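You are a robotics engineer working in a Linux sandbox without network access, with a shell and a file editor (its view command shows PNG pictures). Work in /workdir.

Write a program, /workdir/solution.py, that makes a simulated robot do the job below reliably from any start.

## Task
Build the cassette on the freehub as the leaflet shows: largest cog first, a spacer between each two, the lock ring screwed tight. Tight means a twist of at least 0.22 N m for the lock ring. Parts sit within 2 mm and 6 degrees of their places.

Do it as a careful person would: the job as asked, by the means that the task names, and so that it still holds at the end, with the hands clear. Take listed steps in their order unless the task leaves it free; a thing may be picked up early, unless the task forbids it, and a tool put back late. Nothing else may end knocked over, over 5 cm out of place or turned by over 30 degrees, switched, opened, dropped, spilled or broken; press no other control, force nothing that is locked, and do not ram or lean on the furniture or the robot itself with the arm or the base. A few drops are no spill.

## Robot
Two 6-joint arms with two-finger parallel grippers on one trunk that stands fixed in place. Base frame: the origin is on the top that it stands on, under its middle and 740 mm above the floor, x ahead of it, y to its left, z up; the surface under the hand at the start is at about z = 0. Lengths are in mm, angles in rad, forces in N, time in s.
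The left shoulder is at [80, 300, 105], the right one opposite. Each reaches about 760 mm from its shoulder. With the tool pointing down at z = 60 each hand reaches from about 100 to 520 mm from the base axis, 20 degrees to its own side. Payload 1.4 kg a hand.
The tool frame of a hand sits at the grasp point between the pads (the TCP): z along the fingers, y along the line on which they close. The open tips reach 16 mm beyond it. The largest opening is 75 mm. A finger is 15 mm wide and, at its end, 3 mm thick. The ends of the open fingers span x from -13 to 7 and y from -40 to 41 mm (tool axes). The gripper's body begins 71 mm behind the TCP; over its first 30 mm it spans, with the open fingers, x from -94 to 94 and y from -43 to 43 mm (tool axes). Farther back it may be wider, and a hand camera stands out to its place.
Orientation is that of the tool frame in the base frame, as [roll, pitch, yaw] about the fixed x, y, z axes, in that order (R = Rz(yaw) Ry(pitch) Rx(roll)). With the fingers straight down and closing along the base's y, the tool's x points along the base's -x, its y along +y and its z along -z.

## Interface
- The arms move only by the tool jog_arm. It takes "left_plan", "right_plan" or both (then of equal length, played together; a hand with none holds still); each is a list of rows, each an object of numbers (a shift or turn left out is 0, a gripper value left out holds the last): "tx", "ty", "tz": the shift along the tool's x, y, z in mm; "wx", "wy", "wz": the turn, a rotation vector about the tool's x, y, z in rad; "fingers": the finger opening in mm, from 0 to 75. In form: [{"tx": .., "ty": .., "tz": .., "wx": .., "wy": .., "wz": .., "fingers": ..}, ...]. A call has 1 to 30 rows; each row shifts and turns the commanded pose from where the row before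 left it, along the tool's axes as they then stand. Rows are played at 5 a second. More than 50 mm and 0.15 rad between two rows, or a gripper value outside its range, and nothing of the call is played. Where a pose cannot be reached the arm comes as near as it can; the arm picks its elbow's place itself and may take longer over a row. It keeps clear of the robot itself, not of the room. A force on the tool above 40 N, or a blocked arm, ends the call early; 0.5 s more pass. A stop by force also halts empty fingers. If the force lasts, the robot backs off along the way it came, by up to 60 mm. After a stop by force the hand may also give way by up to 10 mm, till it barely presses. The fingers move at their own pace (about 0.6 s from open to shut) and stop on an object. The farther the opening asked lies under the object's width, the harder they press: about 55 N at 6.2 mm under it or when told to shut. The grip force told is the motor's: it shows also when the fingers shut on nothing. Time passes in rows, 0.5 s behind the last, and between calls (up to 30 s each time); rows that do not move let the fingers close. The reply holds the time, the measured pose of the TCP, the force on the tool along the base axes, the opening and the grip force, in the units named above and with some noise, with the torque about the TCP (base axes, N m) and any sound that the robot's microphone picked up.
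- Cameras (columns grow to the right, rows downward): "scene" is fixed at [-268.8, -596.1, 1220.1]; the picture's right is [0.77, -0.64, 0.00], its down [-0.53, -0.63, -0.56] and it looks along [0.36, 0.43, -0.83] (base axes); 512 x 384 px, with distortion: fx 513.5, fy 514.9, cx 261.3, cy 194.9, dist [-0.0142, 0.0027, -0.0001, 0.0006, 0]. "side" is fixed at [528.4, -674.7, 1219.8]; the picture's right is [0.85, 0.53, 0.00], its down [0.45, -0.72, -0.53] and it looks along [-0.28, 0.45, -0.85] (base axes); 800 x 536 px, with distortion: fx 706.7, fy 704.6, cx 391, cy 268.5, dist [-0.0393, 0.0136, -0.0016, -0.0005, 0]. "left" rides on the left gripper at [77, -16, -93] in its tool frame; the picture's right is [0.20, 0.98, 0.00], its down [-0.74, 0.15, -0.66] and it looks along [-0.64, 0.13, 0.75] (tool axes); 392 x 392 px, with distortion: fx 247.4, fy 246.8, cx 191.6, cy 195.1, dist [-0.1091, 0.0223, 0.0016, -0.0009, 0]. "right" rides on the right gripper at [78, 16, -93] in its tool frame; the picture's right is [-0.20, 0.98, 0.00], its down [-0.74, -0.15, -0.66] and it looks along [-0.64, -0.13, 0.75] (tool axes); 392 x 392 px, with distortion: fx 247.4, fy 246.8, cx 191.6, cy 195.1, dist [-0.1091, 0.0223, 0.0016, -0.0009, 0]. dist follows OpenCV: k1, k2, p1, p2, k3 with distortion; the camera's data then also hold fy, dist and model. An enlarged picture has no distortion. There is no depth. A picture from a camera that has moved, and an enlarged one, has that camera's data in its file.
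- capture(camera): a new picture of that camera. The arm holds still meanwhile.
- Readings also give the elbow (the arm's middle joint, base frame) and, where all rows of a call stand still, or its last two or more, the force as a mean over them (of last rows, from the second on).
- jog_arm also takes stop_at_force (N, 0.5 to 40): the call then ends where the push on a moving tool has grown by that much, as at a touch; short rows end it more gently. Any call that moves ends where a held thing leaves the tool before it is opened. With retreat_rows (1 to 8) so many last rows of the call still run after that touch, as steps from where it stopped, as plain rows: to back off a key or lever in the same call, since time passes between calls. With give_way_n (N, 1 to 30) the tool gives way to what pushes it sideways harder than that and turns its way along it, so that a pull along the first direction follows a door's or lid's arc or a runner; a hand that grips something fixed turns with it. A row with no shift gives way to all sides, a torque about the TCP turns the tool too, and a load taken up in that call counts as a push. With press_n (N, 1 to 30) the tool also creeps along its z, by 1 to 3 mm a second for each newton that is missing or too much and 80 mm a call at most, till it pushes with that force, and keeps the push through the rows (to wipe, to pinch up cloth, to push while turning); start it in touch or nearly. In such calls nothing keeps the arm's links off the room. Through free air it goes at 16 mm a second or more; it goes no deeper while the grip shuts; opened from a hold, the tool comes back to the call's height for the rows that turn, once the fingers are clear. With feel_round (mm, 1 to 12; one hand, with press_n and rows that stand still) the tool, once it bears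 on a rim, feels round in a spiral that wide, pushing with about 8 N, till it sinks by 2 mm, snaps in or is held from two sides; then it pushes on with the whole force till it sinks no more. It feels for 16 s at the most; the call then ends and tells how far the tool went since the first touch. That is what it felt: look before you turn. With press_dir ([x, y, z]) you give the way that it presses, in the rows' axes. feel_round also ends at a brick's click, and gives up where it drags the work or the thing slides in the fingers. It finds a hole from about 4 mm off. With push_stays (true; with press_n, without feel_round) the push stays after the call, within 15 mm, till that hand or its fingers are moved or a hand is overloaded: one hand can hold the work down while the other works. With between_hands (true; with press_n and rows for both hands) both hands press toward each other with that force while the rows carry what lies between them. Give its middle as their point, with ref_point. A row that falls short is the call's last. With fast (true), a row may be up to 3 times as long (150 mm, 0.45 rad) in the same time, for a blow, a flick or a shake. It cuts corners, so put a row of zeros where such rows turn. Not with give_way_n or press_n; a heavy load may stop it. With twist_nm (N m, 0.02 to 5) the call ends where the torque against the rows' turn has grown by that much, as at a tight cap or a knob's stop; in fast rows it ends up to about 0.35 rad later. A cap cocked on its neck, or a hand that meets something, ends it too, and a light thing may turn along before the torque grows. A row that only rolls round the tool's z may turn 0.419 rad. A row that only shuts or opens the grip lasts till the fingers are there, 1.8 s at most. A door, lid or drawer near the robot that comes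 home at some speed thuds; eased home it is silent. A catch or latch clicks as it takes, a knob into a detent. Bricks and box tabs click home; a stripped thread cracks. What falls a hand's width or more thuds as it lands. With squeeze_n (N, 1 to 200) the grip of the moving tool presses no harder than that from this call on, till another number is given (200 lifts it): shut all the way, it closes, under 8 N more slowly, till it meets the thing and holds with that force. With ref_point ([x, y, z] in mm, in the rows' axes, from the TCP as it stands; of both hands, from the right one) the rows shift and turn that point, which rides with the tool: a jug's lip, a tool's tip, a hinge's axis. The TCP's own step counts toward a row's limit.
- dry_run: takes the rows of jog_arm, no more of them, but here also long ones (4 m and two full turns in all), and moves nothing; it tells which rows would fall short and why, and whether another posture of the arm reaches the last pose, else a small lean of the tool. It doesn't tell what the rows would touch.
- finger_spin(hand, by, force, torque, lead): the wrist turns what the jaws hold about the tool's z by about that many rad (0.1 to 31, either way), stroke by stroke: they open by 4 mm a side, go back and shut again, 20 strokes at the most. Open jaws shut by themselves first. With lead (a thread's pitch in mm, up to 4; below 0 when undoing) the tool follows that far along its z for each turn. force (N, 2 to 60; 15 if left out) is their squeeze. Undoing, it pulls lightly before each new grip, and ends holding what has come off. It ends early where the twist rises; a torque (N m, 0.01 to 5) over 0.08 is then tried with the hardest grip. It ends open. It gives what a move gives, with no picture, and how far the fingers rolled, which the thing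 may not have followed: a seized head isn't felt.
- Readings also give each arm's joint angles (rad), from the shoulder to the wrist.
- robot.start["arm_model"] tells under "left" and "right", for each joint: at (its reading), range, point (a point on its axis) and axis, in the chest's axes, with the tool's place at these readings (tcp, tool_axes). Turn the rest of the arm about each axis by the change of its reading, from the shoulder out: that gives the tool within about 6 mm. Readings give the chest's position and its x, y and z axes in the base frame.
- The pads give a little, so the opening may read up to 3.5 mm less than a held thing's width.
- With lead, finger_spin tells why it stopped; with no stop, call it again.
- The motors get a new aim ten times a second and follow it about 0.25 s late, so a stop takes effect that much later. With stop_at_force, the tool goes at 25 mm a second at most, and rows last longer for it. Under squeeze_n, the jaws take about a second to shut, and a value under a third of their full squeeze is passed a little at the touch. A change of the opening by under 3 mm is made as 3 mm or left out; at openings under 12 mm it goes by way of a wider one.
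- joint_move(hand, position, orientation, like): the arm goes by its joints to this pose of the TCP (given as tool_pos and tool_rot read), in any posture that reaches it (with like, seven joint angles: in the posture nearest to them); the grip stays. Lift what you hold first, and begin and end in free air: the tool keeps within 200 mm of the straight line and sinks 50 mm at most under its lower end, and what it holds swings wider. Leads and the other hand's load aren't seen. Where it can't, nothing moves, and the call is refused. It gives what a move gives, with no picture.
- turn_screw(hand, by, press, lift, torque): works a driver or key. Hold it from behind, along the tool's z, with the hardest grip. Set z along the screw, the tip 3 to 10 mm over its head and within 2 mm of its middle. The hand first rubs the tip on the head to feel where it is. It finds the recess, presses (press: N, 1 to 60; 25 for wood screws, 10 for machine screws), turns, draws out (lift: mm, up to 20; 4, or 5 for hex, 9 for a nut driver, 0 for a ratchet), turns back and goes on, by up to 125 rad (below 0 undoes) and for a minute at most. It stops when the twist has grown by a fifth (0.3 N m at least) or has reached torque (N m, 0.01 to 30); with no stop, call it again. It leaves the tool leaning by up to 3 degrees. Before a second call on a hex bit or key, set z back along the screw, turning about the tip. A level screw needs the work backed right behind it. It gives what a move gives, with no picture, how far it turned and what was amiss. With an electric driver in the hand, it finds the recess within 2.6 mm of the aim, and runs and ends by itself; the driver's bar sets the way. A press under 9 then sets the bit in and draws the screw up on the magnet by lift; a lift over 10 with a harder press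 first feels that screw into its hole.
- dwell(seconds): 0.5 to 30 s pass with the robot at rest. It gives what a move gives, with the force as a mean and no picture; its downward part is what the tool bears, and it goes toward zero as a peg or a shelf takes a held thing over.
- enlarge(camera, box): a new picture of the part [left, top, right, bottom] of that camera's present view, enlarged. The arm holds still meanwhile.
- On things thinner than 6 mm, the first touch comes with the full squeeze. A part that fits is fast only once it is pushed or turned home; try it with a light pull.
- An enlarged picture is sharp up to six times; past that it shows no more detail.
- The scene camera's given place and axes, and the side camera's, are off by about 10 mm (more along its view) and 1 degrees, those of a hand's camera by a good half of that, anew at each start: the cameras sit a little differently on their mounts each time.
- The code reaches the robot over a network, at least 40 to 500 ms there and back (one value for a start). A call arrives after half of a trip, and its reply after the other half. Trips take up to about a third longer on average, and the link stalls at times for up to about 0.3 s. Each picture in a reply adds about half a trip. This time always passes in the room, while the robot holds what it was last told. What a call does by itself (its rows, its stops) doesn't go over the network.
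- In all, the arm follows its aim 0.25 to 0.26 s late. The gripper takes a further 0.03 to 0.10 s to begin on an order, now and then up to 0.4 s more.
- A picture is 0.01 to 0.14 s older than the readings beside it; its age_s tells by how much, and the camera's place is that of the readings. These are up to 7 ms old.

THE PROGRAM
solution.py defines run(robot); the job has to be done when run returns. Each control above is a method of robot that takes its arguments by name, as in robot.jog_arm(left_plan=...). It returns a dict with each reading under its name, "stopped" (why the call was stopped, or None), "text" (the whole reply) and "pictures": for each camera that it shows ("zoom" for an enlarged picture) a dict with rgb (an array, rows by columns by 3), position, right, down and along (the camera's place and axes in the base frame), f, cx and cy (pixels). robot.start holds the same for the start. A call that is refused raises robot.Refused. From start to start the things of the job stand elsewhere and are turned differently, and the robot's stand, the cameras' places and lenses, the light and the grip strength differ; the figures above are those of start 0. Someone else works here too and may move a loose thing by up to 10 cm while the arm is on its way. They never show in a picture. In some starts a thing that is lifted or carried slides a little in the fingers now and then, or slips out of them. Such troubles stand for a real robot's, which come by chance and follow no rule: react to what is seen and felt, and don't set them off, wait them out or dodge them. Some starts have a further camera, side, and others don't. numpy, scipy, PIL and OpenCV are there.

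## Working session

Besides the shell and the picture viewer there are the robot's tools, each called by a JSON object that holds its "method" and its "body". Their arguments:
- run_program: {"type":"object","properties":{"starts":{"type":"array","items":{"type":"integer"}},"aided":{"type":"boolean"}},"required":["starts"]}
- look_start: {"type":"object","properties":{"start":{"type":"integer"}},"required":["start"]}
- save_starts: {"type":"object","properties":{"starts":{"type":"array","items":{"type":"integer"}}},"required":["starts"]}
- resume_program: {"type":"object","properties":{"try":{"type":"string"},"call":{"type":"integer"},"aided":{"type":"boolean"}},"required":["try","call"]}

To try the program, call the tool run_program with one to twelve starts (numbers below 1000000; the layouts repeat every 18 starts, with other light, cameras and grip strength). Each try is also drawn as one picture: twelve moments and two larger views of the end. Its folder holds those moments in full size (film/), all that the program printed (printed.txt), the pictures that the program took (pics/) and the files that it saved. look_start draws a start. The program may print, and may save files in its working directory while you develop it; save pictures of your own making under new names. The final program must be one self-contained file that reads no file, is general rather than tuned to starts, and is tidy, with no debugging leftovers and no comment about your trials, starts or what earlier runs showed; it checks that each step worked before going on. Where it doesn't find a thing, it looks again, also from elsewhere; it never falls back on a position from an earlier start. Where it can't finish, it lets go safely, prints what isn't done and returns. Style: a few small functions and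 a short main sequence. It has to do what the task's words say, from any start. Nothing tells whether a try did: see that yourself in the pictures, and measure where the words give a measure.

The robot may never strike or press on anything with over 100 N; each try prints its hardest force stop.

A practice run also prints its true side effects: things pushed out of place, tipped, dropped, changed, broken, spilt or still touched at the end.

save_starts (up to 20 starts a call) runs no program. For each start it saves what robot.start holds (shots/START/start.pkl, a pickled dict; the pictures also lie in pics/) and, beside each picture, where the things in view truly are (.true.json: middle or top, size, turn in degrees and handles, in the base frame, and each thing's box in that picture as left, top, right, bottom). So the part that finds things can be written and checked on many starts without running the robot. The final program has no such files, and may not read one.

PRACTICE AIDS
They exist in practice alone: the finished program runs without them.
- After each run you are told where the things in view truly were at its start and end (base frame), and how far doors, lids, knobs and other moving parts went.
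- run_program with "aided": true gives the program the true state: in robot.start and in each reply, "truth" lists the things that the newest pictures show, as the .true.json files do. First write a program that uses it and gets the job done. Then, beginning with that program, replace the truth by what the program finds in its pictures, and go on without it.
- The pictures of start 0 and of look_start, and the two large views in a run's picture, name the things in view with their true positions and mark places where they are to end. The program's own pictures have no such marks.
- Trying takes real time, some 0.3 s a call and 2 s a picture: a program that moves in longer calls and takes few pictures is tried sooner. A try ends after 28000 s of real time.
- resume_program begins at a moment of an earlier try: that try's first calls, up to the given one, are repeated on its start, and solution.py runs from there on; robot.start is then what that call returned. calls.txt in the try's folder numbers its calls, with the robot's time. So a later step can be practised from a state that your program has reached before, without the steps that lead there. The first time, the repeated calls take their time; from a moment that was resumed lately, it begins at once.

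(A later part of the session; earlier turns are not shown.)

```bash
cd /workdir; for s in 201 202; do echo $s; grep -E "PART|DROP|SOUND|sink|laid|seated|tamp|STOP|shut" runs/039_start$s/dev.txt | awk '/PART 0/,/PART 7/' | grep -v "spacer\|'share': 0.[0-3]" | cut -c1-135; done
```

```text
201
PART 0 28T cog
[68] shut {'w': 1.8, 'name': '28T cog'}
DROP 28T cog left [-58. -49. 202.] tilt 64 ['hand_over', 'show_cog', 'choose', 'travel']
[72] SOUND ['heard: thud']
[95] shut {'w': 41.5, 'name': '28T cog'}
[104] shut {'w': 1.8, 'name': '28T cog'}
[128] sink {'name': '28T cog', 'place': [0.67, -1.27, 124.86], 'F': [0.3, 0.2, 1.2]}
[130] laid {'tip': [-9.56, -50.69, 105.94], 'F': [-1.0, -0.6, 0.9]}
[133] seated {'name': '28T cog', 'dz': -0.09, 'share': 0.84}
PART 2 24T cog
[276] shut {'w': 1.5, 'name': '24T cog'}
DROP 24T cog left [-62. -44. 207.] tilt 69 ['hand_over', 'show_cog', 'choose', 'travel']
[306] shut {'w': 33.0, 'name': '24T cog'}
[319] shut {'w': 1.5, 'name': '24T cog'}
[333] shut {'w': 1.5, 'name': '24T cog'}
[348] sink {'name': '24T cog', 'place': [0.48, -0.82, 125.34], 'F': [0.0, -0.8, 1.4]}
[350] laid {'tip': [-5.91, -43.07, 108.71], 'F': [0.9, 0.2, 1.4]}
[353] seated {'name': '24T cog', 'dz': -0.33, 'share': 0.82}
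[370] SOUND ['heard: thud']
[398] SOUND ['heard: thud']
[398] STOP jog_arm stopped in row 10 (right hand): the held thing left the tool; the commanded pose is now th
PART 4 21T cog
[452] shut {'w': 1.5, 'name': '21T cog'}
DROP 21T cog left [-54. 392. 116.] tilt 88 ['hand_over', 'show_cog', 'choose', 'travel']
[471] shut {'w': 28.2, 'name': '21T cog'}
[473] STOP jog_arm stopped in row 18 (left hand): the held thing left the tool; the commanded pose is now the
[489] STOP jog_arm stopped in row 3 (left hand): the force on the tool passed its limit at 45 N (the readings
[511] shut {'w': 29.8, 'name': '21T cog'}
[513] STOP jog_arm stopped in row 5 (right hand): the held thing left the tool; the commanded pose is now the
[535] shut {'w': 27.8, 'name': '21T cog'}
[545] shut {'w': 1.5, 'name': '21T cog'}
[560] shut {'w': 1.5, 'name': '21T cog'}
[585] sink {'name': '21T cog', 'place': [0.24, -0.48, 122.84], 'F': [0.3, 0.2, 0.0]}
[587] laid {'tip': [-6.98, -36.65, 113.79], 'F': [-0.6, 1.6, 1.1]}
[590] seated {'name': '21T cog', 'dz': -0.29, 'share': 0.81}
PART 6 18T cog
[636] shut {'w': 1.2, 'name': '18T cog'}
[647] shut {'w': 1.2, 'name': '18T cog'}
DROP 18T cog right [-11.  -9. 171.] tilt 17 ['persist', 'add_cog', 'thread_cog', 'travel']
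[680] shut {'w': 21.5, 'name': '18T cog'}
[689] shut {'w': 1.0, 'name': '18T cog'}
[702] shut {'w': 1.2, 'name': '18T cog'}
[719] sink {'name': '18T cog', 'place': [0.44, -1.57, 124.71], 'F': [0.9, 1.1, 1.5]}
[721] laid {'tip': [-3.8, -30.82, 117.17], 'F': [0.2, 1.1, 1.0]}
[724] seated {'name': '18T cog', 'dz': -0.22, 'share': 0.77}
202
PART 0 28T cog
[68] shut {'w': 1.7, 'name': '28T cog'}
[77] shut {'w': 1.7, 'name': '28T cog'}
DROP 28T cog right [  1.   3. 133.] tilt 12 ['add_cog', 'thread_cog', 'glide', 'follow']
[111] sink {'name': '28T cog', 'place': [1.02, -1.55, 124.27], 'F': [1.2, 1.5, 0.5]}
[113] laid {'tip': [-8.92, -50.38, 103.94], 'F': [0.2, 0.6, 0.6]}
[116] seated {'name': '28T cog', 'dz': -0.56, 'share': 0.79}
PART 2 24T cog
[187] shut {'w': 1.5, 'name': '24T cog'}
[200] shut {'w': 1.5, 'name': '24T cog'}
DROP 24T cog right [-20.  -5. 168.] tilt 27 ['persist', 'add_cog', 'thread_cog', 'travel']
[230] shut {'w': 34.7, 'name': '24T cog'}
[242] shut {'w': 1.5, 'name': '24T cog'}
[254] shut {'w': 1.5, 'name': '24T cog'}
[274] sink {'name': '24T cog', 'place': [0.24, -0.72, 124.56], 'F': [0.6, 0.7, 1.8]}
[276] laid {'tip': [-12.06, -41.78, 106.28], 'F': [-0.4, -0.1, 1.0]}
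[279] seated {'name': '24T cog', 'dz': -0.42, 'share': 0.76}
PART 4 21T cog
[389] shut {'w': 1.4, 'name': '21T cog'}
DROP 21T cog left [-54. 393. 117.] tilt 87 ['hand_over', 'show_cog', 'choose', 'travel']
[410] shut {'w': 28.1, 'name': '21T cog'}
[422] shut {'w': 1.5, 'name': '21T cog'}
[436] sink {'name': '21T cog', 'place': [0.78, -1.08, 125.23], 'F': [-0.4, 0.0, 0.9]}
[438] laid {'tip': [-6.47, -37.31, 112.23], 'F': [0.4, 0.6, 0.5]}
[441] seated {'name': '21T cog', 'dz': -0.36, 'share': 0.79}
PART 6 18T cog
[501] shut {'w': 1.3, 'name': '18T cog'}
[514] shut {'w': 1.4, 'name': '18T cog'}
DROP 18T cog right [  1.   3. 132.] tilt 12 ['add_cog', 'thread_cog', 'glide', 'follow']
[547] sink {'name': '18T cog', 'place': [-0.11, 0.01, 128.15], 'F': [0.7, 0.9, 0.9]}
[549] laid {'tip': [-8.79, -30.6, 118.02], 'F': [1.7, 0.9, 0.5]}
[552] seated {'name': '18T cog', 'dz': -0.19, 'share': 0.76}
```

```bash
cd /workdir; ls; ls dev; wc -l src/*
```

```text
dev
pics
runs
shots
solution.py
src
start0
arm.pkl
base0.py
base1.py
cal.pkl
cog.pkl
e1.py
e2.py
e3.py
e4.py
e5.py
e6.py
ed.py
final.py
final_v1.py
fits.pkl
kin.py
lib.py
mk.sh
mont.py
multi.pkl
multi2.pkl
old1
old2
old3
old4
old5
s1.py
s10.py
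s2.py
s3.py
s4.py
s5.py
s6.py
s7.py
s8.py
s9.py
t1.py
t10.py
t2.py
t20.py
t21.py
t22.py
t3.py
t30.py
t31.py
t32.py
t33.py
t4.py
t5.py
t6.py
t7.py
t8.py
t9.py
u1.py
u2.py
u3.py
u4.py
u5.py
u6.py
u7.py
u8.py
u9.py
v1.py
v2.py
v3.py
v4.py
v5.py
v6.py
v7.py
v8.py
vis0.py
w1.py
w2.py
w3.py
w4.py
w5.py
x1.py
x2.py
x3.py
x4.py
x5.py
x6.py
x7.py
x8.py
x9.py
xa.py
xb.py
xc.py
xd.py
xe.py
xf.py
xg.py
xh.py
   94 src/a_geom.py
  147 src/b_view.py
   88 src/c_hub.py
  333 src/d_arm.py
   84 src/e_cal.py
  185 src/f_parts.py
   84 src/g_seat.py
  191 src/h_cogs.py
  126 src/i_rings.py
   81 src/j_main.py
   45 src/z_dev.py
 1458 total
```

```bash
cd /workdir; cat src/a_geom.py src/b_view.py src/c_hub.py
```

```text
"""Builds the cassette on the freehub.

All places are kept in the hub's frame: origin on the bench under its axle, z up, lengths in mm.
"""
import cv2
import numpy as np
from numpy.linalg import inv, norm
from scipy.optimize import least_squares
from scipy.spatial.transform import Rotation

X, Y, Z = np.eye(3)
DEG = np.pi / 180


class Trouble(Exception):
    """A step did not work."""


class Lost(Trouble):
    """A step did not work, and trying it again would not help."""


# ---------------------------------------------------------------- geometry

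def vec(*parts):
    """Stacks numbers or arrays along a new last axis."""
    return np.stack(np.broadcast_arrays(*parts), -1).astype(float)


def unit(v):
    return v / (norm(v, axis=-1, keepdims=True) + 1e-12)


def grid(*axes):
    """All combinations of the given values, as one flat array for each axis."""
    return [a.ravel() for a in np.meshgrid(*axes, indexing='ij')]


def pose(place=(0, 0, 0), axes=np.eye(3)):
    T = np.zeros(np.broadcast_shapes(np.shape(place)[:-1], np.shape(axes)[:-2]) + (4, 4))
    T[..., :3, :3], T[..., :3, 3], T[..., 3, 3] = axes, place, 1
    return T


def turn(axis, angle=1.0):
    v = np.asarray(axis, float) * np.asarray(angle)[..., None]
    return pose(axes=Rotation.from_rotvec(v.reshape(-1, 3)).as_matrix().reshape(v.shape + (3,)))


def twist(x):
    return pose(x[..., :3]) @ turn(x[..., 3:])


def untwist(T):
    w = Rotation.from_matrix(T[..., :3, :3].reshape(-1, 3, 3)).as_rotvec()
    return np.concatenate([T[..., :3, 3], w.reshape(T.shape[:-2] + (3,))], -1)


def frame(place, z, y):
    z = unit(np.asarray(z, float))
    x = unit(np.cross(y, z))
    return pose(place, np.stack(np.broadcast_arrays(x, np.cross(z, x), z), -1))


def apply(T, points):
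    points = np.asarray(points, float)
    moved = np.atleast_2d(points) @ np.swapaxes(T[..., :3, :3], -1, -2) + T[..., None, :3, 3]
    return moved[..., 0, :] if points.ndim == 1 else moved


def at(T):
    return T[..., :3, 3]


def polar(radius, angle, z=0):
    return vec(radius * np.cos(angle), radius * np.sin(angle), z)


def bearing(point):
    return np.arctan2(point[..., 1], point[..., 0])


def back(distance):
    return pose([0, 0, -distance])


def around(count):
    return np.arange(count) * 2 * np.pi / count


def wrap(angle, period=2 * np.pi):
    return (angle + period / 2) % period - period / 2


# ---------------------------------------------------------------- pictures

class View:
    """A picture with its lens and the camera's pose."""

    def __init__(self, picture):
        self.rgb = picture['rgb']
        self.f = np.array([picture['f'], picture.get('fy', picture['f'])])
        self.centre = np.array([picture['cx'], picture['cy']])
        self.dist = picture.get('dist', np.zeros(5))
        self.pose = frame(picture['position'], picture['along'], picture['down'])
        self.size = np.array(self.rgb.shape[1::-1])
        self.tones = cv2.GaussianBlur(np.sqrt(self.rgb.astype(np.float32) / 255), (0, 0), 0.8)

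    def pixels(self, points):
        p = apply(inv(self.pose), points)
        x, y = (p[..., i] / np.maximum(p[..., 2], 1e-3) for i in (0, 1))
        r2 = np.minimum(x * x + y * y, 3)
        k1, k2, p1, p2, _ = self.dist
        gain = 1 + k1 * r2 + k2 * r2 * r2
        return self.centre + self.f * vec(x * gain + 2 * p1 * x * y + p2 * (r2 + 2 * x * x),
                                          y * gain + 2 * p2 * x * y + p1 * (r2 + 2 * y * y))

    def rays(self, pixels):
        flat = (np.reshape(pixels, (-1, 1, 2)) - self.centre) / self.f
        flat = cv2.undistortPoints(flat, np.eye(3), np.array(self.dist, float))[:, 0]
        return unit(vec(*flat.T, 1)) @ self.pose[:3, :3].T

    def on_level(self, pixels, z):
        rays, eye = self.rays(pixels), at(self.pose)
        return eye + rays * (z - eye[2]) / np.minimum(rays[:, 2:], -1e-3)

    def eye(self, T):
        """The camera's place in a thing's frame."""
        return apply(inv(T), at(self.pose))

    def near(self, T, span, stride):
        """Copies of a pose, shifted across the line of sight and a little along it."""
        strides = np.arange(-span, span + 0.1, stride)
        axes = frame(at(T), at(T) - at(self.pose), self.pose[:3, 1])[:3, :3]
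        return pose(vec(*grid(strides, strides, [-4, 0, 4])) @ axes.T) @ T

    def scale(self, T):
        """Pixels for each millimetre at a thing's place."""
        return self.f[0] / norm(at(T) - at(self.pose))

    def holds(self, pixels, border=2):
        return ((pixels > border) & (pixels < self.size - 1 - border)).all(-1)


def sample(image, pixels):
    flat = pixels.reshape(-1, 2).astype(np.float32)
    padded = np.pad(flat, ((0, -len(flat) % 4096), (0, 0))).reshape(-1, 4096, 2)
    values = cv2.remap(image, padded, None, cv2.INTER_LINEAR, borderMode=cv2.BORDER_REPLICATE)
    return values.reshape((-1,) + image.shape[2:])[:len(flat)].reshape(pixels.shape[:-1] + image.shape[2:])


def step(x, width):
    return 0.5 + 0.5 * np.tanh(x / width / 2)


def circle(radius, z, count, middle=(0, 0, 0)):
    """An edge: pairs of a point on it and a point just further along it."""
    a = around(count)
    return np.stack([polar(radius, a, z), polar(radius, a + 0.01, z)], 1) + middle


def line(start, end, count):
    points = np.linspace(start, end, count)
    return np.stack([points, points + 0.2 * unit(points[1] - points[0])], 1)


def hidden(points, eye, cylinders):
    """Which points lie behind one of the cylinders (radius, foot, top) round the z axis."""
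    way = eye - points
    rise = np.where(abs(way[:, 2]) < 1e-6, 1e-6, way[:, 2])
    nearest = -(points[:, :2] * way[:, :2]).sum(1) / ((way[:, :2] ** 2).sum(1) + 1e-9)
    covered = np.zeros(len(points), bool)
    for radius, foot, top in cylinders:
        a, b = (foot + 0.03 - points[:, 2]) / rise, (top - 0.03 - points[:, 2]) / rise
        low, high = np.maximum(np.minimum(a, b), 0), np.minimum(np.maximum(a, b), 1)
        closest = points[:, :2] + np.clip(nearest, low, high)[:, None] * way[:, :2]
        covered |= (low < high) & (norm(closest, axis=1) < radius - 0.05)
    return covered


def find_edges(view, pairs, reach):
    """For each edge point, the nearest clear edge in the picture: its pixel, normal and weight."""
    here = view.pixels(pairs[:, 0])
    along = unit(view.pixels(pairs[:, 1]) - here)
    normal = vec(-along[:, 1], along[:, 0])
    offsets = np.arange(-reach - 1, reach + 1.01, 0.5)
    across = here[:, None] + offsets[:, None] * normal[:, None]
    profile = sample(view.tones, across + np.array([-1, 0, 1])[:, None, None, None] * along[:, None]).mean(0)
    slope = norm(profile[:, 2:] - profile[:, :-2], axis=2)
    before, mid, after, offsets = slope[:, :-2], slope[:, 1:-1], slope[:, 2:], offsets[2:-2]
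    score = np.minimum(mid, 0.06) * (mid >= before) * (mid >= after) * np.exp(-1.1 * (offsets / reach) ** 2)
    best = np.arange(len(here)), score.argmax(1)
    shift = 0.25 * (before - after)[best] / np.minimum((before - 2 * mid + after)[best], -1e-9)
    weight = np.clip((mid[best] - 0.008) / 0.03, 0, 1) * (score[best] > 0) * view.holds(here)
    return here + (offsets[best[1]] + np.clip(shift, -0.5, 0.5))[:, None] * normal, normal, weight


def fit(view, edges, T, slack, reaches):
    """Moves a shape until its edges lie on the picture's; gives its pose and the share that match.

    edges(eye) gives the shape's visible edges in its own frame; slack is how far it is
    expected to shift along and turn about its own axes.
    """
    x, share, slack = np.zeros(6), 0, np.array(slack, float)
    nudges = np.vstack([np.zeros(6), np.diag([0.01] * 3 + [1e-4] * 3)])
    for reach in reaches:
        pairs = edges(view.eye(T @ twist(x)))
        if len(pairs) < 10:
            return T, 0
        found, normal, weight = find_edges(view, apply(T @ twist(x), pairs), reach)
        for _ in range(5):
            miss = ((view.pixels(apply(T @ twist(x + nudges), pairs[:, 0])) - found) * normal).sum(-1)
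            slope = (miss[1:] - miss[0]) / nudges[1:].sum(1)[:, None]
            trust = weight ** 2 / (1 + (5 * miss[0] / reach) ** 2) / reach
            x = x - np.linalg.solve((slope * trust) @ slope.T + np.diag(slack ** -2),
                                    (slope * trust) @ miss[0] + x / slack ** 2)
        share = np.mean((abs(miss[0]) < 0.8) & (weight > 0.3))
    return T @ twist(x), share


def best_fit(view, edges, guesses, slack, shake, reaches, restarts=14):
    """The best fit from the guesses, and from shaken copies of the best so far."""
    best = max((fit(view, edges, T, slack, reaches) for T in guesses), key=lambda entry: entry[1])
    for nudge in np.random.default_rng(0).normal(size=(restarts, 6)) * shake:
        best = max(best, fit(view, edges, best[0] @ twist(nudge), slack, reaches), key=lambda entry: entry[1])
    return best


def match(view, pairs, poses, blur):
    """How well the picture's edges run along a shape's edges, for each of many poses."""
    dx, dy = (cv2.Sobel(view.tones, -1, *order, scale=1 / 8) for order in ((1, 0), (0, 1)))
    field = np.dstack([(dy * dy - dx * dx).sum(2), -2 * (dx * dy).sum(2)]) / ((dx * dx + dy * dy).sum(2) + 3e-4)[..., None]
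    field = cv2.GaussianBlur(field, (0, 0), blur)
    scores = []
    for some in np.array_split(poses, len(poses) * len(pairs) // 200000 + 1):
        here = view.pixels(apply(some, pairs[:, 0]))
        x, y = np.moveaxis(unit(view.pixels(apply(some, pairs[:, 1])) - here), -1, 0)
        scores.append(((sample(field, here) * vec(x * x - y * y, 2 * x * y)).sum(-1) * view.holds(here)).mean(1))
    return np.concatenate(scores)


# ---------------------------------------------------------------- the hub

HUB_MIDDLE = pose([0, 0, 70])
SEAT, TIP = 92.0, 130.8
SPLINE = 2 * np.pi / 9
HUB_BODY = [(4.65, 130, 134.6), (14.75, 120, 130.4), (15.75, 122.4, 127), (16.8, 89, 118), (21.6, 86, 89),
            (28.6, 84.6, 87), (28.55, 38.9, 41.55), (13, 38, 83), (23.5, 7, 30)]


def hub_edges(eye):
    eye = apply(HUB_MIDDLE, eye)
    tops = np.vstack([circle(4.65, 134.6, 24), circle(14.8, 130.4, 48), circle(28.6, 87, 60), circle(28.55, 41.55, 60)])
    parts = [tops[unit(tops[:, 0, :2]) @ unit(eye[:2]) < 0.2],
             circle(4.65, TIP, 24), circle(15.75, 122.4, 48), circle(28.6, 84.6, 60), circle(28.55, 38.9, 60)]
    for s in (1, -1):
        parts += [circle(3.7, 7.9, 12, (25.8 * s, y, 0)) for y in (44.45, -44.45)]
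        z = 0.9 + 6.15 * (s * eye[:2] < (34.05, 52.9))
        parts += [line((34.05 * s, -49, z[0]), (34.05 * s, 49, z[0]), 24),
                  line((-30, 52.9 * s, z[1]), (30, 52.9 * s, z[1]), 16)]
    pairs = np.vstack(parts)
    return pairs[~hidden(pairs[:, 0], eye, HUB_BODY)] - at(HUB_MIDDLE)


def rib_wave(view, middle):
    """The ninefold ripple of the ribs' feet on the seat, as a complex number whose angle gives their turn."""
    hub = middle @ inv(HUB_MIDDLE)
    offsets, weight = np.linspace(-65, 65, 121) * DEG, np.hanning(121)
    angle = bearing(view.eye(hub)) + offsets
    tones = sample(view.tones, view.pixels(apply(hub, polar(np.linspace(14.8, 18.8, 9), angle[:, None], SEAT)))).mean(2)
    ripple = tones.mean(1) - np.polyval(np.polyfit(offsets, tones.mean(1), 2, w=weight ** 0.5), offsets)
    return -np.average(ripple * np.exp(9j * angle), weights=weight)


def hues(view):
    """Brightness, blueness and redness of each pixel against the green bench (as logarithms)."""
    logs = np.log(cv2.GaussianBlur(view.rgb.astype(np.float32), (0, 0), 0.8) + 4)
    green = (logs[..., 1] - logs[..., 0] > 0.1) & (logs[..., 1] > logs[..., 2])
    logs -= np.median(logs[green], 0) if green.sum() > 200 else logs.mean() + np.float32([-0.2, 0.15, -0.05])
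    return logs.mean(2), logs[..., 2] - logs[..., 1], logs[..., 0] - logs[..., 1]


def spot_hub(view, places, span):
    """Searches round the places for the blue plate, bright steel and dark body; gives a score and the hub's middle."""
    bright, blue, red = hues(view)
    plate = step(blue - 0.28, 0.04) * step(0.25 - red, 0.04)
    steel = step(bright - 0.05, 0.08) * step(blue - 0.05, 0.04) * step(red - 0.1, 0.04)
    dark = step(-0.45 - bright, 0.08) * (1 - plate)
    patches = [(plate, vec(*grid(np.linspace(-30, 30, 6), np.linspace(-50, 50, 9)), 6.5)),
               (steel, polar(10, around(12), TIP)), (dark, polar(2, around(4), 136)), (steel, polar(25, around(20), 88)),
               (dark, polar(17.2, *grid(around(12), [97, 105, 113])))]
    eye, strides, best = at(view.pose), np.arange(-span, span + 1, 2), (-1, None)
    for place in np.atleast_2d(places):
        sight = place - eye
        shifts = vec(*grid(strides, strides)) * view.f / norm(sight)
        seen = [(image, points[~hidden(points, at(HUB_MIDDLE) - sight, HUB_BODY)]) for image, points in patches]
        for roll, scale in zip(*grid([-0.08, 0, 0.08], [0.93, 1, 1.07])):
            T = pose(eye + sight * scale) @ turn(unit(sight), roll) @ inv(HUB_MIDDLE)
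            score = sum(sample(image, view.pixels(apply(T, points)) + shifts[:, None]).mean(1)
                        for image, points in seen if len(points))
            if score.max() > best[0]:
                ray = view.rays(view.pixels(place) + shifts[score.argmax()])[0]
                best = score.max(), pose(eye) @ turn(np.cross(unit(sight), ray)) @ pose(-eye) @ T @ HUB_MIDDLE
    return best


def tip_edges(eye):
    pairs = hub_edges(eye)
    across = unit(np.cross(Z, eye))
    sides = [line(s * r * across + foot * Z, s * r * across + top * Z, 6) - at(HUB_MIDDLE)
             for s in (1, -1) for r, foot, top in ((15.7, 124, 128.5), (4.65, 131.5, 133.5))]
    return np.vstack([pairs[pairs[:, 0, 2] + at(HUB_MIDDLE)[2] > 122]] + sides * int(unit(eye - 60 * Z)[2] < 0.8))


def spot_tip(view):
    """Where the hub's frame appears to be, going by its threaded tip; gives the share of edges that match too."""
    places = view.near(HUB_MIDDLE @ pose(60 * Z), 8, 0.5) @ pose(-60 * Z)
    places = places[np.argsort(-match(view, tip_edges(view.eye(HUB_MIDDLE)), places, 1.5))[:40:5]]
    middle, share = best_fit(view, tip_edges, places, [2] * 3 + [1e-3] * 3, [1, 1, 1, 0, 0, 0], (6, 3, 2), 6)
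    note('tip', view, T=middle, share=share)
    return middle @ inv(HUB_MIDDLE), share


def true_on_tip(arm):
    """The correction that makes the arm's camera see the hub's tip where it is."""
    hub, share = spot_tip(arm.look(TIP * Z, 60))
    return inv(hub) if share > 0.4 else np.eye(4)
```

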